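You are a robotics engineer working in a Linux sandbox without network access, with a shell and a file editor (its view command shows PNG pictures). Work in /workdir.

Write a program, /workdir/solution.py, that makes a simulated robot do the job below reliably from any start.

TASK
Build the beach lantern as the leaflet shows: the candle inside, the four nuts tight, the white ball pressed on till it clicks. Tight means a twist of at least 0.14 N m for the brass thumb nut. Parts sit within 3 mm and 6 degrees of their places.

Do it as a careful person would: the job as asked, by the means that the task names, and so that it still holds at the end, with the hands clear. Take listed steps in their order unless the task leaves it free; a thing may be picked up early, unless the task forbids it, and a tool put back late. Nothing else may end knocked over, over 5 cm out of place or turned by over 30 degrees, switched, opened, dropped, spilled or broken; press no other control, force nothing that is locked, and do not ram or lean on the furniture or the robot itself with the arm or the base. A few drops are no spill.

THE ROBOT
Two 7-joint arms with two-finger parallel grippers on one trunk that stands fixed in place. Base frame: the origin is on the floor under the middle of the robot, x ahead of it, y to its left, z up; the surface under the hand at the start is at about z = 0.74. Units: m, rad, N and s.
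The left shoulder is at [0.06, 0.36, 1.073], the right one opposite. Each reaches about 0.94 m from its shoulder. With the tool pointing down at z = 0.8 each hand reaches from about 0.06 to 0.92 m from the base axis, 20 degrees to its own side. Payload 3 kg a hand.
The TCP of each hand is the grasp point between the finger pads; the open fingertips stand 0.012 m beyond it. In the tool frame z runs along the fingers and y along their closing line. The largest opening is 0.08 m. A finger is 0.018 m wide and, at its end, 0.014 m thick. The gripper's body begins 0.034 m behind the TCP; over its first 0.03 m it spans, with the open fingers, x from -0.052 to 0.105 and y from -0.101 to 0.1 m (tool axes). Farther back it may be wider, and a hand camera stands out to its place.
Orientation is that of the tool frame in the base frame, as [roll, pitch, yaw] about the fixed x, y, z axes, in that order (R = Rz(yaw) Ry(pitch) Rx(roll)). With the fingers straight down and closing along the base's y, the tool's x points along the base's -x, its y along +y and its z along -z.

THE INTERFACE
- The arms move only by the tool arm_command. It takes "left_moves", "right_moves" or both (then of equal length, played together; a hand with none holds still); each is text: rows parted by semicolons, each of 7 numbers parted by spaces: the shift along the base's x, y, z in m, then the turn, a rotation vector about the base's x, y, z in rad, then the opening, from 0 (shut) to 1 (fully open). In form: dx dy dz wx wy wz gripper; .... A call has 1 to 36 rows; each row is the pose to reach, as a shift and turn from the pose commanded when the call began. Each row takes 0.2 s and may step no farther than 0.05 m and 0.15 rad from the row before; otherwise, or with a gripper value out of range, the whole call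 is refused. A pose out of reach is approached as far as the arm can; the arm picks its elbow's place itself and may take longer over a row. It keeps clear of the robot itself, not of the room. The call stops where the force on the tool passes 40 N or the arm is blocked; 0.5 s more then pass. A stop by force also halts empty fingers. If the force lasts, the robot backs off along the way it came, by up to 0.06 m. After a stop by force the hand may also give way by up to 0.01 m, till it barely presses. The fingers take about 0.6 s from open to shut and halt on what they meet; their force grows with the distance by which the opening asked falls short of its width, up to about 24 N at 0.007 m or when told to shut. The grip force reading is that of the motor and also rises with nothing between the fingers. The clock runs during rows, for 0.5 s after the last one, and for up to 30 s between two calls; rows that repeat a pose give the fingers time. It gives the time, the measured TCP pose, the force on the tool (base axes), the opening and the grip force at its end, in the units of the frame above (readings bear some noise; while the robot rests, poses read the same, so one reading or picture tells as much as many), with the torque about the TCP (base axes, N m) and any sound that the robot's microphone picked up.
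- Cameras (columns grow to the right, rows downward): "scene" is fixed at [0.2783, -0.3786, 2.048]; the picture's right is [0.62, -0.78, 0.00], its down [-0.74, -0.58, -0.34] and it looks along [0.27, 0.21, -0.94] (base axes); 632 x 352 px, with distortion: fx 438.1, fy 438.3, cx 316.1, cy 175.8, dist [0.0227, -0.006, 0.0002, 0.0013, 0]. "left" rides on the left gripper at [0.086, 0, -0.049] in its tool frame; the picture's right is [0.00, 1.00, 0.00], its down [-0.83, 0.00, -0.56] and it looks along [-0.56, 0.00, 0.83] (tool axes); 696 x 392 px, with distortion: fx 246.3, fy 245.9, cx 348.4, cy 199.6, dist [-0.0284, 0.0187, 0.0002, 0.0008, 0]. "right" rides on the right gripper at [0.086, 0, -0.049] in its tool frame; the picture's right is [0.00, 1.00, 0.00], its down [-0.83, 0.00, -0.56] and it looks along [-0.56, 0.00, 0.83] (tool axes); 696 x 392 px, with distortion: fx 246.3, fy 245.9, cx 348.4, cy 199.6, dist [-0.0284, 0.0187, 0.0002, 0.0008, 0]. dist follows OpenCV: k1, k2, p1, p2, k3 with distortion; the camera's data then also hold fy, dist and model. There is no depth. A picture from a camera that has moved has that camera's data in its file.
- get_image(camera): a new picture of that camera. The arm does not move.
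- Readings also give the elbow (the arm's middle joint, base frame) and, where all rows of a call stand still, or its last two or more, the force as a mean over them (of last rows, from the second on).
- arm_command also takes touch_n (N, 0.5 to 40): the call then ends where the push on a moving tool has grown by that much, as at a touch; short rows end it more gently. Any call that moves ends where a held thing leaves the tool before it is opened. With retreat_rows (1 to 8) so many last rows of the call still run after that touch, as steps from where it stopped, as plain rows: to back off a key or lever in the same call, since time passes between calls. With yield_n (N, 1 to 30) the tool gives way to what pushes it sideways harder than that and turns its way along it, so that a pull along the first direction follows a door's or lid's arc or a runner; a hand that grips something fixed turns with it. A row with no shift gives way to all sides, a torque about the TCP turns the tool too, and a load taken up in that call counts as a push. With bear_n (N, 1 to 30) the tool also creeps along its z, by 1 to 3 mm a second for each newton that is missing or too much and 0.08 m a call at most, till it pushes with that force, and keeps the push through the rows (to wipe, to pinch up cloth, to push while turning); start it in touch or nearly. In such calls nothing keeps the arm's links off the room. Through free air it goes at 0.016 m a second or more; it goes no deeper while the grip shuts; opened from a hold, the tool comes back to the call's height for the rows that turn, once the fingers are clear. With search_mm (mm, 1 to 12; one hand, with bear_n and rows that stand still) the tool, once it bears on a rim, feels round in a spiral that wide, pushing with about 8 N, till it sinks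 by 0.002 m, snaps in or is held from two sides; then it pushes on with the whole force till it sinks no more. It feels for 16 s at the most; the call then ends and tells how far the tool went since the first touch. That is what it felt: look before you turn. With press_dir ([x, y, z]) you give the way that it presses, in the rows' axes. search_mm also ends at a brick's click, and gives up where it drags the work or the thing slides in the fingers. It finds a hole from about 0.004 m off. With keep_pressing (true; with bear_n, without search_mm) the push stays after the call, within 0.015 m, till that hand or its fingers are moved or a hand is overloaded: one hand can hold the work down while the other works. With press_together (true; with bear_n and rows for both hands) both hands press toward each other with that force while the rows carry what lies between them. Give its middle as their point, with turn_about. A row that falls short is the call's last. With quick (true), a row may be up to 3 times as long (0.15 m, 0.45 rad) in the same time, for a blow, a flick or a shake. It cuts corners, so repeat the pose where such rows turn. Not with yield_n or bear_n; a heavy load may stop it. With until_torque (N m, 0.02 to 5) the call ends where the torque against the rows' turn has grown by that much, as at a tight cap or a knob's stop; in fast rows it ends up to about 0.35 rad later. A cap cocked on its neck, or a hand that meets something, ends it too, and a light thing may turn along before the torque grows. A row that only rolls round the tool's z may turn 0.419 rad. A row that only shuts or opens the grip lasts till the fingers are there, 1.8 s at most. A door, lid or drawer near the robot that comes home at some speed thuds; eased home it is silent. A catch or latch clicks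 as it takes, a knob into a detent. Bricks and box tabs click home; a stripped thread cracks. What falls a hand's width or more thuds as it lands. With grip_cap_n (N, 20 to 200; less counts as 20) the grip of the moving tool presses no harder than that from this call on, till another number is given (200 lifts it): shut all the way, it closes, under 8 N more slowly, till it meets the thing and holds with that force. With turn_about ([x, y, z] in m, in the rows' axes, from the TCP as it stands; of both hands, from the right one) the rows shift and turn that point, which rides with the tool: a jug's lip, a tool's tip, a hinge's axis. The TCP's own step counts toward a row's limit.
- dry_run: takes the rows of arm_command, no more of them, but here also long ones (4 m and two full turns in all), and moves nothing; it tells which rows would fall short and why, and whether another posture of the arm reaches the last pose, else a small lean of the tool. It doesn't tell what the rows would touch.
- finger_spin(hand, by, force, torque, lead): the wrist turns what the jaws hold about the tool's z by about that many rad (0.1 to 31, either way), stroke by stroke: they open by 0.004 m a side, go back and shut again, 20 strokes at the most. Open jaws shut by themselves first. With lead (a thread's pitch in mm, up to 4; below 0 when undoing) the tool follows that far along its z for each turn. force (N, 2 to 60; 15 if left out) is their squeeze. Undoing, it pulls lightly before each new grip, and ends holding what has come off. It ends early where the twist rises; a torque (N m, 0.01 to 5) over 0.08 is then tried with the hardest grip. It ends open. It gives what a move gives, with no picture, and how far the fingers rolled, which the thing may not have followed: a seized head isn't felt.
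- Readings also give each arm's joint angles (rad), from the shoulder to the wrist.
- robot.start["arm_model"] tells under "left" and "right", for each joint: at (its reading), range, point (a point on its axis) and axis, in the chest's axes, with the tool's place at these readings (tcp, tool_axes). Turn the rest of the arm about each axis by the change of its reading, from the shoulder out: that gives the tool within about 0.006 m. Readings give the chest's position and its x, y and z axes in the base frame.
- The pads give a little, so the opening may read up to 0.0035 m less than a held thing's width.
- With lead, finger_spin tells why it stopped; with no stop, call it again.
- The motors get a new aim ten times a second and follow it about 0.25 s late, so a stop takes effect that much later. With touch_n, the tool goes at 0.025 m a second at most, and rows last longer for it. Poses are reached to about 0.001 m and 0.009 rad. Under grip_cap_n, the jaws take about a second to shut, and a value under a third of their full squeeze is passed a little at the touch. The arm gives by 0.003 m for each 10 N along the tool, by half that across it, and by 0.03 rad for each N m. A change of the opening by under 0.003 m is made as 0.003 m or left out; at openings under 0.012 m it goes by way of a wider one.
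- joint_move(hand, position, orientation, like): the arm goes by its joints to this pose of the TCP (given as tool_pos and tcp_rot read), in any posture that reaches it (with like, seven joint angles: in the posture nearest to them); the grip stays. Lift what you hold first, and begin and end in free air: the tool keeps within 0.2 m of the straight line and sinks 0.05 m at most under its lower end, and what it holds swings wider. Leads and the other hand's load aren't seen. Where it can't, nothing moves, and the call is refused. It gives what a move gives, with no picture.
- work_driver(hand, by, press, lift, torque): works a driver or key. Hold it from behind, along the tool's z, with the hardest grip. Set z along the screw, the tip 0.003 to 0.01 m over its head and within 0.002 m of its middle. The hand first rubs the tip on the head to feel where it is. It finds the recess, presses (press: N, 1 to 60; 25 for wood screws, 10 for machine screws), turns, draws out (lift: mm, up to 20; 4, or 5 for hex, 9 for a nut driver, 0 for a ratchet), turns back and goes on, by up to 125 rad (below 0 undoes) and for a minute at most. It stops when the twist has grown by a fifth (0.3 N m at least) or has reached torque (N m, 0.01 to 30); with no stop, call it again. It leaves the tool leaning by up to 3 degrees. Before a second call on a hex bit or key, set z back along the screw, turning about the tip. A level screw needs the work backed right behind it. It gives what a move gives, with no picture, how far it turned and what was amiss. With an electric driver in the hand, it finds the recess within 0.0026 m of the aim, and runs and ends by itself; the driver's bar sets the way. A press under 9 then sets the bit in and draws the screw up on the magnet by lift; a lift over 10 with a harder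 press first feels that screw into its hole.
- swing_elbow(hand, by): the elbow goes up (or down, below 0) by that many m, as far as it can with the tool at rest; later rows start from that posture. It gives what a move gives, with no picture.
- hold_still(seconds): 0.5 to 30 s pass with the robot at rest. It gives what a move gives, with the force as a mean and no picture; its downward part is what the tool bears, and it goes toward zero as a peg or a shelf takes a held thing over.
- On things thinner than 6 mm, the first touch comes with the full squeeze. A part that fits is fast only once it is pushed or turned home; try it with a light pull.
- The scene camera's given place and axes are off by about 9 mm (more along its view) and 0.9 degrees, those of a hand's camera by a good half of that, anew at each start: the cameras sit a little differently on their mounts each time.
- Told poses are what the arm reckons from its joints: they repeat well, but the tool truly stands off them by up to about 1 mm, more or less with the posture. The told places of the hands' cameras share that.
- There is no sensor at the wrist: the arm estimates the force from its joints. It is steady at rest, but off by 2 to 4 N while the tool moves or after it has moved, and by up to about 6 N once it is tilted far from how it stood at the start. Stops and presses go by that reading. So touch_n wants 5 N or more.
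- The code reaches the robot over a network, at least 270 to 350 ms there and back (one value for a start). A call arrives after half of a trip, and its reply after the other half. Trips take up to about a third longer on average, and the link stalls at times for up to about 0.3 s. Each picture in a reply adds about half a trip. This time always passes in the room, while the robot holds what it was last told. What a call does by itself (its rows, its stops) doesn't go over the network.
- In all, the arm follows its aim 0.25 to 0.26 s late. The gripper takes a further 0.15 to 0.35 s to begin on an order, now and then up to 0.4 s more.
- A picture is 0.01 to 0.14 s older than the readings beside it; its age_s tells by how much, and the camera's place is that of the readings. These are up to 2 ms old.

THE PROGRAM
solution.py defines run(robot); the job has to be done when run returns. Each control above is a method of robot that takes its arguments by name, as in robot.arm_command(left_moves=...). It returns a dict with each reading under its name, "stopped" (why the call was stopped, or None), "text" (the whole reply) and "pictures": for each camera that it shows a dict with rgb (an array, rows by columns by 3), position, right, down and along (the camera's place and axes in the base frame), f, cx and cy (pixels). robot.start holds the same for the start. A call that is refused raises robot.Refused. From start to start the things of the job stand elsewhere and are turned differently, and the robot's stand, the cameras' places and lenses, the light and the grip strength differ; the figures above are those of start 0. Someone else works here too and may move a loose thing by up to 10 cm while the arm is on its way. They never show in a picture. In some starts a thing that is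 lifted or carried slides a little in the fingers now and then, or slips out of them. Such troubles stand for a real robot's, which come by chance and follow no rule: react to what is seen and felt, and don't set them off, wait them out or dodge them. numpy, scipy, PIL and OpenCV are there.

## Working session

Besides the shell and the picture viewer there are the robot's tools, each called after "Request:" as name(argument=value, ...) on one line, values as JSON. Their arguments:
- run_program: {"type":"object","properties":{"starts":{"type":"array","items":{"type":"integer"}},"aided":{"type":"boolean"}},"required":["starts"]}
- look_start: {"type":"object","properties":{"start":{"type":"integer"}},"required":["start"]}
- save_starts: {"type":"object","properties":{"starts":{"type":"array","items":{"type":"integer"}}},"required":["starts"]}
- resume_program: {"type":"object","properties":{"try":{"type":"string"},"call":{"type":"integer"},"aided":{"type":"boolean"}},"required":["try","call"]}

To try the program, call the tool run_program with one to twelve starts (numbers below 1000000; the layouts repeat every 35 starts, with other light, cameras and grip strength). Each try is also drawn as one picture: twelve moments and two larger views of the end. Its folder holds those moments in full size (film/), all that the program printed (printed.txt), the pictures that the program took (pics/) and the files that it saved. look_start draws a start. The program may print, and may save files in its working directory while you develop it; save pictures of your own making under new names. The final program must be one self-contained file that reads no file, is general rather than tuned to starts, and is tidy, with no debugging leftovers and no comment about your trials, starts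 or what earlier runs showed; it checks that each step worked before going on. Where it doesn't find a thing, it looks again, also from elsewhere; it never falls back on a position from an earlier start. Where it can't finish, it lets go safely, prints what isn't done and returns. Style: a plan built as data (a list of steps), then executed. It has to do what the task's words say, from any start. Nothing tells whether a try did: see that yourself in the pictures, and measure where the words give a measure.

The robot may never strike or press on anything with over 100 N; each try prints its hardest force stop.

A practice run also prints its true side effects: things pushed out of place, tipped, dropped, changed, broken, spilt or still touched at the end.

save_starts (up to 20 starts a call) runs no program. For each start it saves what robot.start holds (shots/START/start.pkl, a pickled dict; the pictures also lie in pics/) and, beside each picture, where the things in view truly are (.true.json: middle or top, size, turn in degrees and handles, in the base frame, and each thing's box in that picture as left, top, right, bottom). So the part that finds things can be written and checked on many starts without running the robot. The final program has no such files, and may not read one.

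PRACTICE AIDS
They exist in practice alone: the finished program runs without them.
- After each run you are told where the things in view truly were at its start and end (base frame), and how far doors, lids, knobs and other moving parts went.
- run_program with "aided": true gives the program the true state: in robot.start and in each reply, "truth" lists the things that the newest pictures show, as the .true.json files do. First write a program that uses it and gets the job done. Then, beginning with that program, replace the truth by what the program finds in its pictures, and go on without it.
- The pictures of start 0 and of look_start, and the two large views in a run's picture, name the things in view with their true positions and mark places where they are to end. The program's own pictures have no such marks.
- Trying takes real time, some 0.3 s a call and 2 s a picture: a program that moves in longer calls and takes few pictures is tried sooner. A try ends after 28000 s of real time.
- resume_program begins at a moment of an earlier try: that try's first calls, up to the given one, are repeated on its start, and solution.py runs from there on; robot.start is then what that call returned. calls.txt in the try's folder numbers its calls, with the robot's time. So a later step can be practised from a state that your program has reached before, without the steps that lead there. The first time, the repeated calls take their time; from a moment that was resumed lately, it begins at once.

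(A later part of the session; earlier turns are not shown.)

View /workdir/runs/029_start208/film.png

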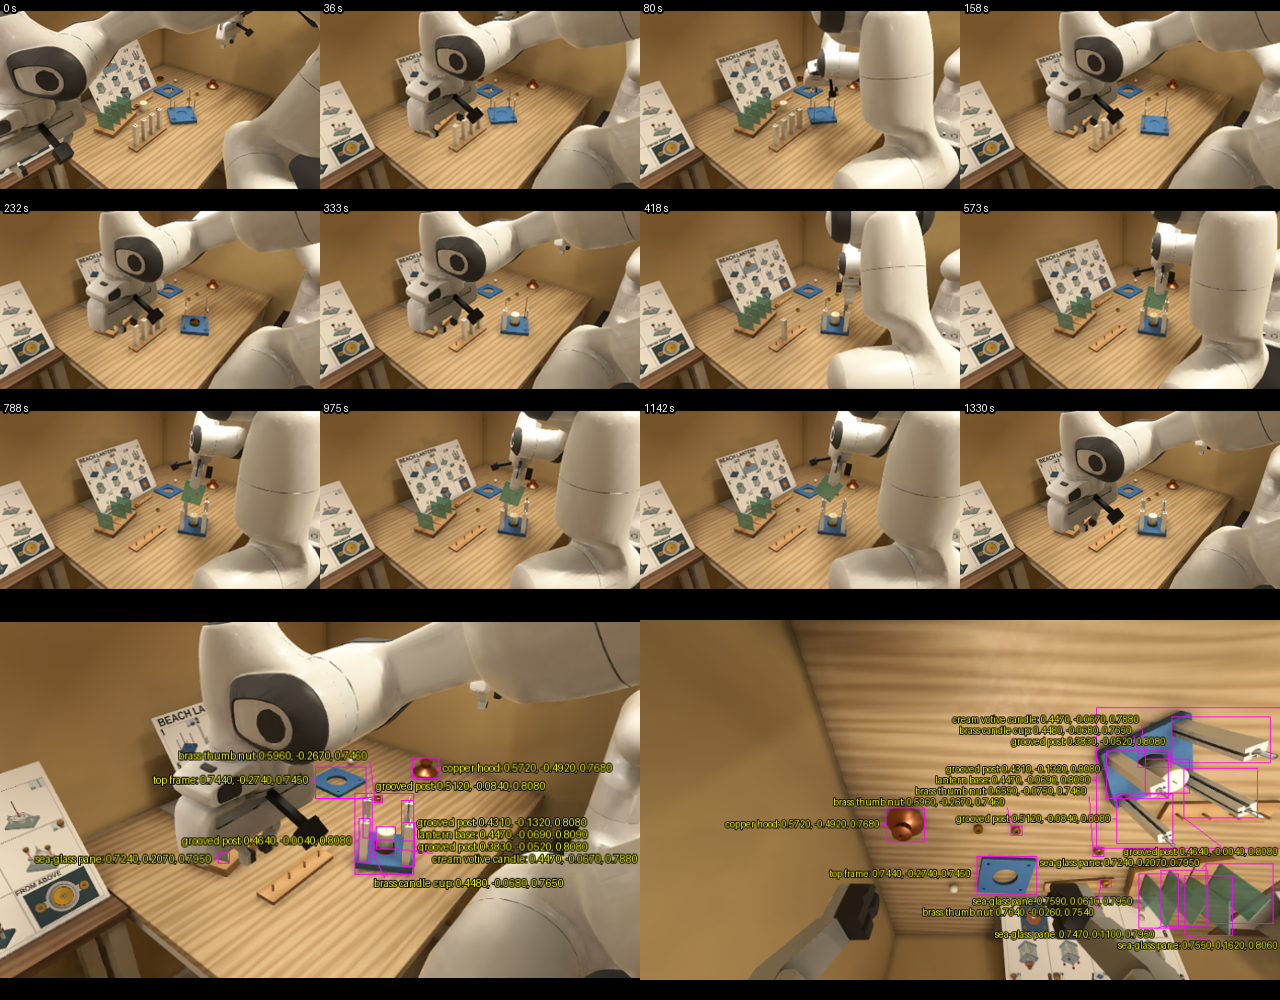

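```bash
cd /workdir; ls; ls runs | tail -30; wc -l src/*.py; cat src/00_head.py src/10_geometry.py src/20_shapes.py src/25_parts.py
```

```text
dev
exp
pics
runs
shots
solution.py
src
start0
tools
view
025_start21
025_start23
025_start27
025_start31
025_start5
025_start7
026_start142
026_start145
026_start146
026_start148
026_start152
026_start154
026_start158
026_start160
026_start163
026_start166
026_start171
026_start173
027_start163
028_start163
029_start200
029_start201
029_start202
029_start203
029_start204
029_start205
029_start206
029_start207
029_start208
029_start209
   20 src/00_head.py
   75 src/10_geometry.py
  118 src/20_shapes.py
  217 src/25_parts.py
  195 src/30_vision.py
  246 src/35_search.py
  201 src/40_arm.py
  150 src/50_scene.py
  201 src/55_planning.py
  439 src/60_steps.py
   61 src/90_run.py
 1923 total
"""Builds the beach lantern: cup, candle, posts, panes, top frame, nuts, hood and ball.

The hand cameras find the parts by colour and then fit each part's edges to the picture.
The same fit calibrates the cameras and measures how a part sits in the fingers.
"""
import contextlib
import itertools
from dataclasses import dataclass, replace
from functools import cached_property

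import cv2
import numpy as np
from scipy import ndimage
from scipy.spatial import ConvexHull, cKDTree
from scipy.spatial.transform import Rotation


class Trouble(Exception):
    """Something did not go as it should; the step may be tried again."""


# ---------------------------------------------------------------------------------------------
# Poses (4 x 4 matrices; lengths in m, angles in rad)
# ---------------------------------------------------------------------------------------------

UP = np.array([0.0, 0.0, 1.0])
QUARTER = np.pi / 2
FINGERS_DOWN = np.diag([-1.0, 1.0, -1.0])
inverse = np.linalg.inv


def turn(vector):
    return Rotation.from_rotvec(vector).as_matrix()


def turn_vector(matrix):
    return Rotation.from_matrix(matrix).as_rotvec()


def pose(position=(0, 0, 0), rotation=None):
    result = np.eye(4)
    result[:3, 3] = position
    if rotation is not None:
        result[:3, :3] = rotation
    return result


def upright(x, y, z, yaw=0.0):
    return pose((x, y, z), turn(yaw * UP))


def twist(six):
    return pose(six[:3], turn(six[3:]))


def shifted(frame, shift):
    return pose(frame[:3, 3] + shift, frame[:3, :3])


def carry(frame, points):
    return np.asarray(points) @ frame[:3, :3].T + frame[:3, 3]


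def yaw_of(frame):
    return np.arctan2(frame[1, 0], frame[0, 0])


def level(frame):
    return upright(*frame[:3, 3], yaw_of(frame))


def lean_of(frame):
    return np.arccos(np.clip(frame[2, 2], -1, 1))


def wrapped(angle, period=2 * np.pi):
    return (angle + period / 2) % period - period / 2


def unit(vectors):
    return vectors / (np.linalg.norm(vectors, axis=-1, keepdims=True) + 1e-12)


def dot(a, b):
    return (a * b).sum(axis=-1)


def heading(angle):
    return np.array([np.cos(angle), np.sin(angle), 0.0])


def apart(a, b):
    """Level distance between two poses."""
    return np.linalg.norm(a[:2, 3] - b[:2, 3])


# ---------------------------------------------------------------------------------------------
# Shapes
# ---------------------------------------------------------------------------------------------

class Solid:
    """A convex body, given by its corners."""

    def __init__(self, corners):
        self.corners = np.asarray(corners, float)
        self.hull = ConvexHull(self.corners)
        self.planes = np.unique(self.hull.equations.round(7), axis=0)

    def distance(self, points):
        """Distance of the points from the body; it comes out short beside an edge."""
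        return (points @ self.planes[:, :3].T + self.planes[:, 3]).max(axis=1)

    def hides(self, eye, points, margin):
        """Which points the body, grown by the margin, hides from the eye."""
        start = self.planes[:, :3] @ eye + self.planes[:, 3] - margin
        slope = (points - eye) @ self.planes[:, :3].T
        crossing = -start / np.where(np.abs(slope) < 1e-12, 1e-12, slope)
        enters = np.where(slope < 0, crossing, 0.0).max(axis=1)
        leaves = np.where(slope >= 0, crossing, 1.0).min(axis=1)
        return enters < np.minimum(leaves, 1.0)

    @cached_property
    def wire(self):
        """Points along the edges, for clearance checks."""
        return np.array([sample[0] for sample in self.edges(0.005)] + list(self.corners))

    def edges(self, spacing, least=1):
        """Samples along the edges, each a point, a tangent and the two faces' normals."""
        normals = self.hull.equations[:, :3]
        samples = []
        for face, others in enumerate(self.hull.neighbors):
            for k, other in enumerate(others):
                if other > face and normals[face] @ normals[other] < 0.9999:
                    a, b = self.corners[np.delete(self.hull.simplices[face], k)]
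                    faces = sorted((normals[face], normals[other]), key=lambda n: (-round(n[2], 3), abs(n[1])))
                    samples += edge_samples(a, b, *faces, spacing, least)
        return samples


def edge_samples(a, b, face, other_face, spacing, least=1):
    count = max(least, int(round(np.linalg.norm(b - a) / spacing)))
    return [(a + (b - a) * (k + 1) / (count + 1), unit(b - a), face, other_face) for k in range(count)]


def box(xs, ys, zs):
    return Solid(list(itertools.product(xs, ys, zs)))


def slab(half_x, half_y, bottom, top):
    return box((-half_x, half_x), (-half_y, half_y), (bottom, top))


def mirrored(*corners):
    """A body with these corners on all four sides of its z axis."""
    return Solid([(x * sx, y * sy, z) for x, y, z in corners for sx, sy in CORNERS])


def circle(radius, z, centre=(0, 0), sides=32):
    angles = np.arange(sides) * 2 * np.pi / sides
    return np.c_[centre[0] + radius * np.cos(angles), centre[1] + radius * np.sin(angles),
                 np.full(sides, z)]


def square(half, z, centre=(0, 0)):
    return np.array([(centre[0] + half * x, centre[1] + half * y, z) for x, y in CORNERS])


def turned(*profile, centre=(0, 0), sides=32):
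    """A convex body of revolution through the (radius, height) pairs."""
    return Solid(np.vstack([circle(radius, z, centre, sides) for radius, z in profile]))


def opening(loop, spacing):
    """Edge samples of a hole in a top face; its loop runs anticlockwise."""
    samples = []
    for a, b in zip(loop, np.roll(loop, -1, axis=0)):
        samples += edge_samples(a, b, UP, unit(np.cross(UP, b - a)), spacing)
    return samples


class Shape:
    """What a thing looks like: its solids, the edges to fit, and the colour lost across them.

    Without a tone, any change of colour counts as an edge.
    """

    def __init__(self, solids, holes=(), tone=None, spacing=0.003, keep=None, least=1):
        self.solids = solids
        self.tone = tone
        self.wire = np.vstack([solid.wire for solid in solids])
        self.height = self.wire[:, 2].max()
        samples = [s for solid in solids for s in solid.edges(spacing, least)]
        samples = [s for s in samples if keep is None or keep(s[0])]
        samples += [s for loop in holes for s in opening(loop, spacing)]
        self.point, self.tangent, self.face, self.other_face = np.array(samples).swapaxes(0, 1)
        self.sharp = dot(self.face, self.other_face) < 0.6

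    def outline(self, eye):
        """The edges that the eye sees: points, tangents and directions off the nearer face."""
        sight = unit(eye - self.point)
        facing, other_facing = dot(self.face, sight), dot(self.other_face, sight)
        crease = self.sharp & (np.minimum(facing, other_facing) > (0.12 if self.tone is None else 0)) & (facing > 0.12)
        rim = (facing * other_facing <= 0) & ~(self.sharp & (np.maximum(facing, other_facing) < 0.05))
        for solid in self.solids:
            hidden = solid.hides(eye, self.point, -0.0004)
            crease, rim = crease & ~hidden, rim & ~hidden
        seen = np.where((facing > 0)[:, None], self.face, self.other_face)
        beyond = np.where((facing > 0)[:, None], self.other_face, self.face)
        outward = unit(beyond - seen * dot(seen, beyond)[:, None])
        outward = np.where(rim[:, None], unit(self.face + self.other_face), outward)
        use = crease | rim
        return self.point[use], self.tangent[use], outward[use]



# ---------------------------------------------------------------------------------------------
# The hand and the parts (a part's frame has its origin in the middle of its underside)
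# ---------------------------------------------------------------------------------------------

TABLE = 0.74
FULL_OPENING = 0.08
FINGER_TIP = 0.012
CORNERS = ((1, 1), (-1, 1), (-1, -1), (1, -1))
EDGE_FLOOR = 0.02
FIXED = 1e-6
ASKEW = (0.002, 0.1, 0.1)       # doubt about the height and the leans of a part that doesn't stand straight

MOUNT = pose((0.086, 0, -0.048), turn((0, -0.5978, 0)) @ turn(QUARTER * UP))
HAND = [mirrored((0.024, 0.04, -0.034), (0.02, 0.102, -0.034), (0.033, 0.04, -0.1), (0.025, 0.102, -0.1)),
        box((-0.053, 0), (-0.017, 0.017), (-0.085, -0.038)),
        Solid([(x, y, z) for y in (-0.022, 0.022)
               for x, z in ((0.02, -0.1), (0.02, -0.08), (0.088, -0.041), (0.108, -0.062), (0.093, -0.081))]),
        mirrored((0.044, 0.025, -0.108), (0.029, 0.092, -0.11), (0.046, 0.03, -0.15), (0.029, 0.092, -0.14)),
        turned((0.05, -0.15), (0.06, -0.18), (0.06, -0.3), sides=8)]
# The wrist's frame has z back along the forearm, and y along the hinge toward the robot's middle.
WRIST = [turned((0.062, 0), (0.062, 0.15), sides=12),
         Solid(turned((0.06, -0.062), (0.06, 0.135), sides=12).corners[:, (0, 2, 1)])]


def finger_solids(gap, margin=0.0):
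    profile = ((0, 0.012), (0.014, 0.012), (0.026, -0.034), (0.006, -0.034), (0, -0.012))
    return [Solid([(x * (0.009 + margin), side * (gap / 2 + y), z) for x in (-1, 1) for y, z in profile])
            for side in (1, -1)]


def stance(position, yaw=0.0, tilt=0.0):
    """A tool pose. At yaw 0 the camera is on the robot's side; tilt swings the fingers from it."""
    return pose(position, turn(yaw * UP) @ turn((0, -tilt, 0)) @ FINGERS_DOWN)


def untilted(tool):
    return stance(tool[:3, 3], np.arctan2(-tool[0, 1], tool[1, 1]))


@dataclass(eq=False)
class Kind:
    """A kind of part: how it looks, how it is searched for and how it is held."""

    name: str
    shape: Shape
    tint: str                   # its colour
    marks: list                 # the outline, and any holes, that it shows from all sides
    turns: int = 0              # how many ways round it looks alike; 0 if it is round
    rest: float = 0.0           # how high above the table it stands at first
    count: int = 1
    width: float = 0.0          # between the pads
    spare: float = 0.008        # room left at each pad when the fingers go round it
    grips: list = ()            # tool poses in its frame
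    play: tuple = (0.0005, FIXED, FIXED, FIXED)     # doubt about its height, leans and turn at rest
    sway: float = 0.02          # how far it may swing between the pads
    windows: tuple = (6, 4, 3, 2, 1.5)              # pixels within which its edges are sought, round by round
    proof: float = 0.45         # the share of its edges that have to show for it to count as found
    crown: Shape = None         # what shows of it from afar, if the rest is hidden
    falls: tuple = ()           # the leans at which it comes to rest when it topples
    waist: float = 0.0          # the height at which it is gripped then
    steady: float = 0.0         # the lean from which it surely drops back onto its foot

    @property
    def opening(self):
        return min(self.width + 2 * self.spare, FULL_OPENING)


@dataclass(eq=False)
class Part:
    kind: Kind
    place: np.ndarray

    @property
    def stands(self):
        return self.place[2, 2] > 0.975

    @property
    def settled(self):
        """Its pose, less any slight lean."""
        return level(self.place) if self.place[2, 2] > 0.996 else self.place

    @property
    def play(self):
        return self.kind.play if self.place[2, 2] > 0.996 else (*ASKEW, self.kind.play[3])

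    @property
    def middle(self):
        return carry(self.place, self.kind.shape.height / 2 * UP)

    def bodies(self, frame=np.eye(4)):
        return [(solid, frame @ self.place) for solid in self.kind.shape.solids]


def ways_round(kind, place):
    """The poses in which a part fills a place equally well."""
    count = kind.turns or 24
    return [place @ upright(0, 0, 0, 2 * np.pi * k / count) for k in range(count)]


def overturned(kind, place):
    """The pose in which a part fills the same place end for end."""
    return place @ pose(kind.shape.height * UP, turn((np.pi, 0, 0)))


def leaning(kind, spot, yaw, lean):
    """The pose of a part that rests on the table with its middle over the spot and its top toward the yaw."""
    return resting(kind, upright(*spot[:2, 3], 0, yaw) @ twist((0, 0, 0, 0, lean, 0)) @ pose(-kind.shape.height / 2 * UP))


def clearance(kind, place):
    return carry(place, kind.shape.wire)[:, 2].min() - TABLE


def resting(kind, place, way=UP):
    """The pose, shifted to or fro along the way till the part touches the table."""
    return shifted(place, -clearance(kind, place) * way / way[2])


RODS = [(0.047 * x, 0.047 * y) for x, y in CORNERS]
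BLUE, GREEN = np.array([-0.2, 0, 1.0]), np.array([-1.0, 1.2, -0.2])
BASE_TOP, ROD_TOP = 0.02, 0.137
NUT_GRIP = 0.0155
TILTS = (0, 0.15, 0.3, 0.42, 0.53, -0.15, -0.3, -0.45, -0.6, -0.72)


def straight_rim(top):
    """Keeps a plate's upper edges, less the rounded corners; shadows blur the lower ones."""
    return lambda p: abs(p[2] - top) < 1e-6 and min(abs(p[:2])) < 0.056 < max(abs(p[:2]))


def lowest_grip(tilt):
    """The height of the tool at which a corner of a finger just clears the table."""
    return 0.0018 + FINGER_TIP * np.cos(tilt) + 0.009 * abs(np.sin(tilt))


def round_grips(height=0.0):
    return [stance(max(height, lowest_grip(tilt)) * UP, yaw, tilt)
            for yaw in np.arange(24) * np.pi / 12 for tilt in TILTS]


def cramped_grips(kind):
    """More grips for a round part, also off its middle, for places where the hand has little room."""
    height = min(grip[2, 3] for grip in kind.grips)
    return [stance(max(height, lowest_grip(tilt)) * UP + off * heading(yaw), yaw, tilt)
            for yaw in np.arange(48) * np.pi / 24 for tilt in TILTS for off in (-0.005, 0, 0.005)
            if off * tilt <= 0]


BASE = Kind(
    "base",
    Shape([slab(0.063, 0.063, 0, BASE_TOP)]
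          + [turned((0.0028, BASE_TOP), (0.0028, ROD_TOP), centre=rod, sides=6) for rod in RODS],
          [circle(0.0243, BASE_TOP)], BLUE, 0.004, straight_rim(BASE_TOP)),
    "blue", [square(0.063, BASE_TOP)], turns=4, width=0.005, spare=0.012, play=(0.0005, 0.002, 0.002, 0.1),
    grips=[stance((*rod, 0.113), np.arctan2(rod[1], rod[0]) + side * QUARTER) for rod in RODS for side in (1, -1)])
ROD = Kind(
    "rod", Shape([turned((0.0024, 0.1), (0.0024, ROD_TOP - 0.001), (0.0016, ROD_TOP), sides=12)],
                 spacing=0.002, keep=lambda p: p[2] > 0.101), "pale", [])
CUP = Kind(
    "cup", Shape([turned((0.0226, 0), (0.0226, 0.0176))]),
    "brass", [circle(0.022, 0.012)], width=0.046, grips=round_grips(0.017))
CANDLE = Kind(
    "candle", Shape([turned((0.0198, 0), (0.0198, 0.0505), (0.0185, 0.052))]),
    "pale", [circle(0.0195, 0.052)], width=0.04, grips=round_grips(0.042))
POST_TOP = [square(0.009, 0.104), circle(0.0032, 0.104, sides=10),
            square(0.002, 0.104, (0.007, 0)), square(0.002, 0.104, (0, 0.007))]
POST = Kind(
    "post", Shape([slab(0.009, 0.009, 0, 0.104)], POST_TOP[1:2], spacing=0.002,
                  keep=lambda p: max(p[:2]) < 0.008 or min(abs(p[:2])) > 0.0028),
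    "pale", [circle(0.01, 0.104)], turns=1, rest=0.01, count=4, width=0.018, spare=0.006,
    play=(0.0005, 0.004, 0.004, 0.05), windows=(2.5, 2, 1.5), proof=0.6,
    grips=[stance((0, 0, 0.0985), k * QUARTER) for k in range(4)], waist=0.088)
PANE = Kind(
    "pane", Shape([slab(0.041, 0.0015, 0, 0.099)], tone=GREEN, spacing=0.005, least=5),
    "green", [square(1, 0.096) * (0.041, 0.0015, 1)], turns=2, rest=0.006, count=4, width=0.003,
    play=(0.0005, 0.04, 0.005, 0.1), sway=0.04, proof=0.5,
    crown=Shape([slab(0.041, 0.0015, 0, 0.099)], tone=GREEN, spacing=0.005, least=5, keep=lambda p: p[2] > 0.07),
    grips=[stance((x, 0, z), yaw, tilt) for x in (0, -0.022, 0.022) for z in (0.09, 0.094) for yaw in (0, np.pi)
           for tilt in (0, 0.1, 0.2, -0.1, -0.2)])
FRAME = Kind(
    "top frame",
    Shape([slab(0.063, 0.063, 0, 0.01)], [circle(0.03, 0.01)] + [circle(0.0032, 0.01, rod, 8) for rod in RODS],
          BLUE, 0.004, straight_rim(0.01)),
    "blue", [square(0.063, 0.01), circle(0.03, 0.01)], turns=4, width=0.034, spare=0.006,
    play=(0.0005, 0.002, 0.002, 0.1),
    grips=[stance(0.046 * heading(k * QUARTER) + lowest_grip(tilt) * UP, (k + side) * QUARTER, tilt)
           for k in range(4) for side in (1, -1) for tilt in (0, 0.15, 0.3, -0.15, -0.3)])
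NUT = Kind(
    "nut", Shape([turned((0.009, 0), (0.009, 0.011), (0.008, 0.012), sides=20)], [circle(0.0025, 0.012, sides=10)]),
    "brass", [circle(0.009, 0.009)], count=4, width=0.018, spare=0.006, grips=round_grips(NUT_GRIP),
    falls=(0.55, QUARTER), waist=0.006, steady=0.7)
HOOD = Kind(
    "hood",
    Shape([turned((0.029, 0), (0.029, 0.007)), turned((0.038, 0.007), (0.038, 0.008), (0.0145, 0.0235)),
           turned((0.0145, 0.0235), (0.0145, 0.0405)), turned((0.019, 0.0405), (0.019, 0.0415), (0.003, 0.0456)),
           turned((0.0027, 0.0456), (0.0027, 0.0525), (0.0008, 0.056), sides=12)]),
    "copper", [circle(0.038, 0.012)], width=0.038, grips=round_grips(0.041),
    falls=(0.25,), proof=0.6, waist=0.041, steady=0.6)
BALL = Kind(
    "ball",
    Shape([turned(*[(0.011 * np.cos(a), 0.0105 + 0.011 * np.sin(a)) for a in np.linspace(-1.2, 1.4, 10)], sides=20)]),
    "pale", [circle(0.011, 0.011)], width=0.022, spare=0.006, sway=FIXED, grips=round_grips())
STRIP = Kind(
    "strip", Shape([slab(0.018, 0.085, 0, 0.008)], spacing=0.004, keep=lambda p: p[2] > 0.007),
    "beech", [square(1, 0.008) * (0.018, 0.085, 1)], turns=2)
LEAFLET = Kind(
    "leaflet",
    Shape([Solid([(x, y, z) for y in (-0.209, 0.209) for x, z in ((0, 0), (0.156, 0.3), (0.2, 0))])],
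          tone=BLUE, spacing=0.01, keep=lambda p: p[0] < 0.14 and p[2] > 1.9 * p[0] - 0.001),
    "pale", [square(1, 0) * (0.02, 0.209, 1) + (0.02, 0, 0)], turns=1)

# How a part that has slipped from the fingers may be found instead.
LYING_POST = replace(POST, marks=[square(1, 0.018) * (0.052, 0.009, 1)], turns=2, rest=0.003, proof=0.68)
LYING_HOOD = replace(HOOD, marks=[circle(0.032, 0.028)], falls=(2.08, 2.47), proof=0.45)
OTHERWISE = {POST: (replace(POST, rest=0), LYING_POST), HOOD: (LYING_HOOD,)}
```

```bash
cd /workdir; cat src/30_vision.py src/35_search.py
```

```text
# ---------------------------------------------------------------------------------------------
# Pictures and edge fitting
# ---------------------------------------------------------------------------------------------

def camera_pose(picture):
    left, _, right = np.linalg.svd(np.array([picture[k] for k in ("right", "down", "along")]).T)
    return pose(picture["position"], left @ right)


class View:
    """A hand camera's picture, with the places that it was taken from."""

    def __init__(self, picture, arm):
        self.arm = arm
        self.gap = arm.gap
        self.held = arm.held and replace(arm.held)
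        self.light = (np.asarray(picture["rgb"], np.float32) / 255) ** 2.2
        self.told = camera_pose(picture)
        self.tool = self.told @ inverse(arm.mount)
        self.focal = np.array([picture["f"], picture.get("fy", picture["f"])])
        self.centre = np.array([picture["cx"], picture["cy"]])
        self.distortion = picture.get("dist", np.zeros(5))

    @property
    def camera(self):
        return self.told @ self.arm.mount_error

    def pixels(self, points):
        """Where points in the camera's frame show; far off the picture if they are behind it."""
        k1, k2, p1, p2, k3 = self.distortion
        x, y = (np.clip(points[..., k] / np.maximum(points[..., 2], 1e-4), -3, 3) for k in (0, 1))
        r2 = x * x + y * y
        radial = 1 + r2 * (k1 + r2 * (k2 + r2 * k3))
        bent = np.stack([x * radial + 2 * p1 * x * y + p2 * (r2 + 2 * x * x),
                         y * radial + p1 * (r2 + 2 * y * y) + 2 * p2 * x * y], axis=-1)
        return np.where((r2 < 4)[..., None], bent * self.focal + self.centre, -1e4)

    def project(self, points):
        return self.pixels(carry(inverse(self.camera), points))

    def inside(self, pixels, border=4):
        return ((pixels > border) & (pixels < np.array(self.light.shape[1::-1]) - 1 - border)).all(axis=-1)

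    @cached_property
    def fingers(self):
        return [(solid, self.tool) for solid in finger_solids(self.gap, 0.003)]

    @cached_property
    def hand(self):
        """The fingers and what they hold."""
        return self.fingers + (self.held.bodies(self.tool) if self.held else [])

    @cached_property
    def wood(self):
        """The colour of the table, in linear light and of unit length."""
        pixels = self.project(grid(TABLE, (0.4, 0.84), (-0.5, 0.33), 0.01))
        colours = unit(sample(self.light, pixels)[self.inside(pixels)])
        return unit(np.median(np.vstack([colours] + [self.arm.wood] * 150), axis=0))

    def tint(self, name):
        """How surely each pixel has the named colour."""
        log = np.log(cv2.GaussianBlur(self.light, (0, 0), 0.7) / self.wood.astype(np.float32) + 0.003) / 2.2
        red, yellow = log[..., 0] - log[..., 1], log[..., 1] - log[..., 2]
        dark = ramp(np.median(log[..., 1]) - log[..., 1], 0.8, 1.2) * ramp(red, 0, 0.1)
        return {"blue": ramp(-yellow, 0.4, 0.6),
                "green": ramp(-red, 0.15, 0.35) * ramp(yellow - red, 0.05, 0.2) * ramp(yellow, -0.5, -0.35),
                "pale": ramp(-red - yellow, 0.08, 0.25) * ramp(red, -0.4, -0.3),
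                "brass": np.maximum(ramp(yellow, 0.15, 0.5), dark),
                "copper": ramp(red, 0.15, 0.35),
                "beech": ramp(red, 0, 0.06) * ramp(-red, -0.2, -0.12)}[name]

    def clear_of(self, bodies):
        """A mask that is zero where the bodies show."""
        mask = np.ones(self.light.shape[:2], np.uint8)
        for solid, place in bodies:
            points = carry(inverse(self.camera) @ place, solid.wire)
            pixels = self.pixels(points)
            pixels = pixels[pixels[:, 0] > -1e3]
            if len(pixels):
                cv2.fillConvexPoly(mask, cv2.convexHull(pixels.round().astype(np.int32)), 0)
        return cv2.erode(mask, np.ones((5, 5)))


def ramp(values, low, high):
    return np.clip((values - low) / (high - low), 0, 1)


def grid(z, xs, ys, cell):
    return np.stack(np.meshgrid(np.arange(*xs, cell), np.arange(*ys, cell), [z], indexing="ij"), axis=-1)[:, :, 0]


def sample(image, pixels, how=cv2.INTER_LINEAR):
    pixels = pixels.astype(np.float32)
    return cv2.remap(image, pixels[..., 0], pixels[..., 1], how)


class Sighting:
    """One shape in one view; frame(x) gives its pose in the camera's frame for the unknowns x."""

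    def __init__(self, view, shape, frame, blockers=()):
        self.view, self.shape, self.frame, self.blockers = view, shape, frame, blockers
        self.points = self.found = self.normals = self.contrast = None

    def predict(self, x):
        """Works out where the unhidden edges should show, and their outward normals."""
        view, frame = self.view, self.frame(x)
        points, tangents, outward = self.shape.outline(inverse(frame)[:3, 3])
        pixels = view.pixels(carry(frame, points))
        use = view.inside(pixels, 6)
        for solid, place in self.view.fingers + list(self.blockers):
            camera = inverse(place) @ view.camera
            use &= ~solid.hides(camera[:3, 3], carry(camera @ frame, points), 0.0008)
        points, pixels = points[use], pixels[use]
        along = view.pixels(carry(frame, points + 1e-4 * tangents[use])) - pixels
        normals = unit(along[:, ::-1] * (1, -1))
        off = view.pixels(carry(frame, points + 1e-4 * outward[use])) - pixels
        self.points, self.normals = points, normals * np.sign(dot(off, normals))[:, None]
        return pixels

    def strength(self, pixels, offsets):
        """How strong an edge lies at each offset along the normals."""
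        line = pixels[:, None] + self.normals[:, None] * offsets[None, :, None]
        across = (self.normals[:, ::-1] * (1, -1))[:, None]
        inner, outer = (sum(sample(self.view.light, line + side * self.normals[:, None] + k * across,
                                   cv2.INTER_CUBIC) for k in (-0.8, 0, 0.8)) / 3 for side in (-0.5, 0.5))
        brightness = np.linalg.norm(inner, axis=-1).mean(axis=1) + 0.01
        step = (inner - outer) / brightness[:, None, None]
        if self.shape.tone is not None:
            return np.maximum(step @ self.shape.tone, 0)
        # Grain and shadows only change how much of the wood's colour there is, so that counts less.
        wood = self.view.wood
        return np.linalg.norm(step - 0.8 * (step @ wood)[..., None] * wood, axis=-1)

    def search(self, x, window):
        """Finds the edge that lies best within so many pixels of each predicted one."""
        pixels = self.predict(x)
        if not len(pixels):
            self.found, self.contrast = pixels, np.zeros(0)
            return
        offsets = np.arange(-window - 1.5, window + 1.51, 0.25)
        strength = self.strength(pixels, offsets)
        peaks = (strength >= ndimage.maximum_filter1d(strength, 5, axis=1)) & (np.abs(offsets) <= window)
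        best = (strength * peaks * np.exp(-0.5 * (offsets / window) ** 2)).argmax(axis=1)
        rows = np.arange(len(best))
        self.contrast = strength[rows, best] * peaks[rows, best]
        weight = np.maximum(strength - 0.6 * self.contrast[:, None], 0) * (np.abs(offsets - offsets[best, None]) <= 1.5)
        self.found = pixels + self.normals * (weight @ offsets / (weight.sum(axis=1) + 1e-9))[:, None]

    @property
    def strong(self):
        return self.contrast > EDGE_FLOOR

    def misses(self, x):
        """Pixels between the predicted and the found edges."""
        return dot(self.view.pixels(carry(self.frame(x), self.points)) - self.found, self.normals)

    def support(self, x):
        """How clearly the edges show; the few that run across the picture count as much as all together."""
        clear = ramp(self.contrast, 0, 0.15) * (np.abs(self.misses(x)) < 1.2)
        crosswise = self.normals[:, 1] ** 2
        return clear @ crosswise / (crosswise.sum() + 1e-6) + clear.sum() / max(1, len(clear))


class Fit:
    """Fits unknowns, known to be zero within their spreads, to the edges of some sightings.

    One more unknown takes up the part of a pixel by which all outlines seem swollen or shrunk.
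    """

    def __init__(self, sightings, spreads, windows=(5, 3, 2, 1.5), start=None):
        spreads = np.append(spreads, 0.3)
        x = np.zeros(len(spreads)) if start is None else np.append(start, 0)

        def misses(values):
            return [s.misses(values[:-1]) + values[-1] for s in sightings]

        for window in windows:
            for sighting in sightings:
                sighting.search(x[:-1], window)
            strong = np.concatenate([s.strong for s in sightings])
            miss = np.concatenate(misses(x))
            slopes = np.array([(np.concatenate(misses(x + 1e-6 * e)) - miss) / 1e-6 for e in np.eye(len(x))]).T
            step = np.zeros(len(x))
            for scale in np.geomspace(window, max(0.6, window / 3), 6):
                weight = strong / (1 + ((miss + slopes @ step) / scale) ** 2) ** 2
                information = slopes.T @ (slopes * weight[:, None]) + np.diag(spreads ** -2)
                step = -np.linalg.solve(information, slopes.T @ (weight * miss) + x / spreads ** 2)
            x = x + step
        self.x = x[:-1]
        self.surprise = ((x / spreads) ** 2).sum()
        agreeing = [s.strong & (np.abs(miss) < 0.9) for s, miss in zip(sightings, misses(x))]
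        self.count = int(sum(a.sum() for a in agreeing))
        self.share = self.count / max(1, sum(len(a) for a in agreeing))
        self.shares = [a.mean() if len(a) else 0.0 for a in agreeing]


# ---------------------------------------------------------------------------------------------
# Searching the table
# ---------------------------------------------------------------------------------------------

CELL = 0.002


def from_above(views, images, masks, points):
    """The mean, over the views, of what their images show at the points; near views count more."""
    total = weights = 0
    for view, image, mask in zip(views, images, masks):
        pixels = view.project(points)
        weight = sample(mask.astype(np.float32), pixels) * 0.1 / ((points - view.camera[:3, 3]) ** 2).sum(axis=-1)
        total, weights = total + weight * sample(image.astype(np.float32), pixels), weights + weight
    return total / (weights + 0.05)


def stencil(marks, yaw, cell):
    """A filter that takes the mean round an outline, and in its holes, from the mean within it."""
    reach = int(np.linalg.norm(marks[0][:, :2], axis=1).max() / cell) + 7
    zones = np.zeros((2 * reach + 1, 2 * reach + 1), np.uint8)
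    for k, loop in enumerate(marks):
        cells = carry(upright(0, 0, 0, yaw), loop)[:, 1::-1] / cell + reach
        cv2.fillPoly(zones, [(cells * 16).round().astype(np.int32)], 2 if k else 1, shift=4)
    away = ndimage.distance_transform_edt(zones == 0)
    others = [zone / zone.sum() for zone in ((away > 1.2) & (away < 5.2), zones == 2) if zone.any()]
    return ((zones == 1) / (zones == 1).sum() - np.mean(others, axis=0)).astype(np.float32)


def matches(image, points, marks, yaws, cell):
    """Scores and poses at which an image from above matches the marks, best first."""
    scores = np.empty((len(yaws), *image.shape), np.float32)
    for k, yaw in enumerate(yaws):
        scores[k] = cv2.filter2D(image.astype(np.float32), -1, stencil(marks, yaw, cell), borderType=cv2.BORDER_REPLICATE)
    found = []
    for k, yaw in enumerate(yaws):
        tops = cv2.dilate(scores.take(range(k - 4, k + 5), axis=0, mode="wrap").max(axis=0), np.ones((9, 9)))
        found += [(scores[k, i, j], upright(*points[i, j] - marks[0][0, 2] * UP, yaw))
                  for i, j in np.argwhere((scores[k] == tops) & (tops > 0.05))]
    return sorted(found, key=lambda pair: -pair[0])


def candidates(views, kind, bounds, bodies=(), yaws=None):
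    """Scores and poses of the places that have a kind's colour in its outline, best first."""
    points = grid(TABLE + kind.rest + kind.marks[0][0, 2], *bounds, CELL)
    masks = [view.clear_of(view.hand + list(bodies)) for view in views]
    tint = from_above(views, (view.tint(kind.tint) for view in views), masks, points)
    if yaws is None:
        yaws = np.arange(0, 2 * np.pi / kind.turns, 0.06) if kind.turns else [0.0]
    return matches(tint, points, kind.marks, yaws, CELL)


def likeliest(views, kind, bounds, yaws=None):
    """The pose of a large thing that has to be there."""
    for _, place in candidates(views, kind, bounds, yaws=yaws):
        return place
    raise Trouble(f"the {kind.name} is not to be seen")


def refine(views, kind, place, spreads, windows=(5, 3, 2, 1.5), bodies=()):
    """Fits a standing part's pose to the views; the spreads go along and about its own axes."""
    fit = Fit([Sighting(view, kind.shape, lambda x, seen=inverse(view.camera) @ place: seen @ twist(x), bodies)
               for view in views], spreads, windows)
    return place @ twist(fit.x), fit


def refine_together(views, parts, about, spreads, windows, around):
    """Fits one level shift and turn, about a pose, to parts that stand fast together."""
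    def sighting(view, part):
        seen, offset = inverse(view.camera) @ about, inverse(about) @ part.place
        blockers = [body for other in around if other is not part and other.kind is not BASE for body in other.bodies()]
        return Sighting(view, part.kind.shape, lambda x: seen @ upright(x[0], x[1], 0, x[2]) @ offset, blockers)

    fit = Fit([sighting(view, part) for view in views for part in parts], spreads, windows)
    return about @ upright(fit.x[0], fit.x[1], 0, fit.x[2]) @ inverse(about), fit


def refine_held(view, kind, place):
    """A held part's pose in the tool's frame: about as it was, or else slid down and swung."""
    tool = inverse(view.camera) @ view.tool
    down = -view.tool[2, :3]

    def attempt(start, spreads, windows):
        sighting = Sighting(view, kind.shape, lambda x: tool @ twist(x) @ start)
        fit = Fit([sighting], spreads, windows)
        return sighting.support(fit.x) - 0.01 * fit.surprise, twist(fit.x) @ start

    middle = Part(kind, place).middle
    lever = np.cross(middle, down)[1]
    swings = np.sign(lever) * np.arange(0, 0.3, 0.07) if abs(lever) > 0.012 else [0]
    options = [attempt(place, (0.0007, 0.0005, 0.0004, 0.006, min(kind.sway, 0.006), 0.006), (4, 3, 2, 1.5))]
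    for slide, swing in itertools.product(np.arange(0, 0.02, 0.003), swings):
        start = twist((0, 0, 0, 0, swing, 0)) @ shifted(place, slide * down)
        if carry(start, kind.shape.wire)[:, 2].min() < FINGER_TIP - 0.001:
            score, found = attempt(start, (0.0015, 0.0005, 0.002, 0.006, kind.sway, 0.006), (6, 4, 3, 2, 1.5))
            options.append((score - 0.05 - 3 * abs(slide) - abs(swing), found))
    return max(options, key=lambda option: option[0])[1]


def bore_darkness(views, place):
    """How much darker than the face round it a nut's bore looks, where a view sees a face."""
    scores = []
    for view, (height, outward) in itertools.product(views, ((NUT.shape.height, 1), (0, -1))):
        rings = view.project(carry(place, [circle(radius, height, sides=12) for radius in (0.001, 0.0058)]))
        if outward * unit(view.camera[:3, 3] - place[:3, 3]) @ place[:3, 2] > 0.35 and view.inside(rings).all():
            bore, face = np.median(sample(view.light, rings).sum(axis=-1), axis=1)
            scores.append(np.clip(1 - bore / (face + 1e-6), -0.3, 1))
    return sum(scores) / (len(scores) + 0.5)


def best_fit(views, kind, starts, spreads, bodies, windows=None):
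    """The score, the pose and the fit that come out best from some starting poses."""
    fits = [refine(views, kind, start, spreads, windows or kind.windows, bodies) for start in starts]
    return max(((fit.share + (0.5 * bore_darkness(views, found) if kind is NUT else 0), found, fit) for found, fit in fits),
               key=lambda option: option[0])


def refine_lying_post(views, spot, bodies):
    """The best fit of a post that lies about there: on the table, on its rack, or with an end on each."""
    flat = leaning(POST, spot, yaw_of(spot), QUARTER)
    starts = [flat, shifted(flat, POST.rest * UP)] + [leaning(POST, spot, yaw_of(spot) + k * np.pi, 1.43) for k in (0, 1)]
    return best_fit(views, POST, starts, (0.003, 0.004, 0.004, 0.06, 0.06, 0.05), bodies, (6, 4, 3, 2, 1.5))[1:]


def refine_found(views, kind, place, bodies):
    """The best fit of a part whose colour shows about there, whether it stands or has toppled."""
    if kind is LYING_POST:
        return refine_lying_post(views, place, bodies)
    starts = [place]
    if kind.shape is POST.shape:
        starts = [by_grooves(views, upright(*place[:2, 3], TABLE + z)) for z in (POST.rest, 0)]
    elif kind is NUT:
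        starts += [shifted(place, STRIP.shape.height * UP)]
    seen = replace(kind, shape=kind.crown) if kind.crown else kind
    score, found, fit = best_fit(views, seen, starts, (0.008, 0.008, *kind.play), bodies)
    if kind is PANE and 0.3 < score < 0.8:
        # A pane that has dropped back into its rack may ride on one end of the slot.
        starts = [found @ twist((-0.09 * pitch, 0, 0.008, 0, pitch, 0)) for pitch in (-0.17, 0.17)]
        other = best_fit(views, seen, starts, (0.008, 0.008, *ASKEW, 0.1), bodies)
    elif kind.falls and score < (1 if kind is NUT else 0.8):
        starts = [shifted(leaning(kind, place, yaw, lean), 0.008 * (kind is LYING_HOOD) * heading(yaw))
                  for lean in kind.falls for yaw in np.arange(12) * np.pi / 6]
        windows = kind.windows if kind is NUT else (10, 8, *kind.windows)
        other = best_fit(views, kind, starts, (0.004, 0.004, 0.2 * kind.waist, 0.1, 0.1, FIXED), bodies, windows)
    else:
        return found, fit
    return other[1:] if other[0] > score + 0.13 and lean_of(other[1]) > 0.09 + 0.13 * (kind is NUT) else (found, fit)


def find(views, kind, count, bounds, bodies):
    """Up to so many poses at which both the colour and the edges of a kind of part show."""
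    found = []
    options = candidates(views, kind, bounds, bodies, yaws=[0.0] if kind.turns == 1 else None)
    for score, place in options[:36 if kind is PANE else count + 3]:
        if score > (0.08 if kind is PANE else max(0.3, 0.4 * options[0][0])):
            near = [view for view in views if view.inside(view.project(place[:3, 3]), 10)]
            near = sorted(near, key=lambda view: apart(view.camera, place))[:10] or views[:1]
            hiding = [(solid, at) for solid, at in bodies if apart(at, place) < 0.15]
            place, fit = refine_found(near, kind, place, hiding)
            if fit.share > kind.proof:
                found.append((fit.share + (kind is not PANE) * score, place))
    chosen = []
    for _, place in sorted(found, key=lambda pair: -pair[0]):
        if all(apart(place, other) > (0.04 if kind is PANE else 0.015) for other in chosen):
            chosen.append(place)
    for other in OTHERWISE.get(kind, ()):
        if len(chosen) < count:
            known = [body for place in chosen for body in Part(kind, place).bodies()]
            chosen += [place for place in find(views, other, count - len(chosen), bounds, list(bodies) + known)
                       if all(apart(place, there) > 0.015 for there in chosen)]
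    return chosen[:count]


def by_grooves(views, place):
    """A post's pose from the pattern on its top, turned so that the grooves face its x and y."""
    x, y, z = carry(place, POST.shape.height * UP)
    points = grid(z, (x - 0.02, x + 0.02), (y - 0.02, y + 0.02), 0.0005)
    blues = [view.light[..., 2] for view in views]
    images = (np.minimum(blue / (np.percentile(sample(blue, view.project(points)), 93) + 1e-3), 1)
              for blue, view in zip(blues, views))
    top = from_above(views, images, [view.clear_of(view.hand) for view in views], points)
    options = matches(top, points, POST_TOP, np.arange(0, 2 * np.pi, 0.05), 0.0005)
    return options[0][1] if options else place


def calibrate(views, plates):
    """Fits each camera's true place on its hand together with the places of the blue plates."""
    arms = list(dict.fromkeys(view.arm for view in views))

    def frame(view, number):
        own, plate = 6 * arms.index(view.arm), 6 * (len(arms) + number)
        return lambda x: inverse(view.told @ twist(x[own:own + 6])) @ plates[number][1] @ twist(x[plate:plate + 6])

    spreads = [0.01] * 6 * len(arms) + [0.02, 0.02, 0.0002, 0.001, 0.001, 0.1] * len(plates)
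    start = None
    for some in ([view for view in views if view.tool[2, 3] > 1], views, views):
        fit = Fit([Sighting(view, kind.shape, frame(view, k)) for view in some for k, (kind, _) in enumerate(plates)],
                  spreads, (14, 10, 6, 4, 2, 1.5), start)
        start = fit.x
    for k, arm in enumerate(arms):
        arm.mount_error = twist(fit.x[6 * k:6 * k + 6])
    return fit


def table_bounds(views):
    """The table's front edge and its right and left edges: the strongest long lines near them."""
    points = grid(TABLE, (0.2, 1.0), (-0.72, 0.54), CELL)
    masks = [view.clear_of(view.hand) for view in views]
    seen = from_above(views, masks, masks, points)
    colour = np.dstack([np.log(from_above(views, [view.light[..., k] for view in views], masks, points)
                               / (seen + 1e-3) + 0.01) for k in range(3)])
    colour[seen < 0.6] = np.nan

    def edge(strips, places, low, high):
        change = np.linalg.norm(np.nan_to_num(strips[4:] - strips[:-4]).mean(axis=1), axis=-1)
        places = places[2:-2]
        return places[(change * (places > low) * (places < high)).argmax()]

    xs, ys = points[:, 0, 0], points[0, :, 1]
    lengthwise = colour[xs > 0.4].swapaxes(0, 1)
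    return (edge(colour[:, np.abs(ys) < 0.4], xs, 0.2, 0.42),
            edge(lengthwise, ys, -0.72, -0.45), edge(lengthwise, ys, 0.28, 0.54))


def find_leaflet(views):
    """The leaflet's pose: its edges tell how far off it stands, and its white foot how far aside."""
    place = likeliest(views, LEAFLET, ((0.6, 1.1), (-0.45, 0.35)), np.linspace(-0.15, 0.15, 11))
    masks = [view.clear_of(view.hand) for view in views]
    ys = np.arange(-0.4, 0.4, CELL)
    for _ in range(2):
        place, _ = refine(views, LEAFLET, place, (0.02, 0.003, FIXED, FIXED, FIXED, 0.05), (12, 8, 5, 3, 2))
        foot = carry(place, np.c_[np.full(len(ys), 0.002), ys, np.full(len(ys), 0.003)])[None]
        white = from_above(views, (view.tint("pale") for view in views), masks, foot)[0]
        place = place @ pose((0, ys[ndimage.uniform_filter1d(white, int(0.418 / CELL)).argmax()], 0))
    return place


def find_strip(views, leaflet):
    """The pose of the low wooden strip in front of the leaflet, or None."""
    x, y = leaflet[:2, 3]
    for _, place in candidates(views, STRIP, ((0.6, x), (y - 0.15, y + 0.15)), Part(LEAFLET, leaflet).bodies(),
                               np.linspace(-0.5, 0.5, 21))[:1]:
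        place, fit = refine(views, STRIP, place, (0.005, 0.005, FIXED, FIXED, FIXED, 0.05))
        return place if fit.share > 0.6 else None
```

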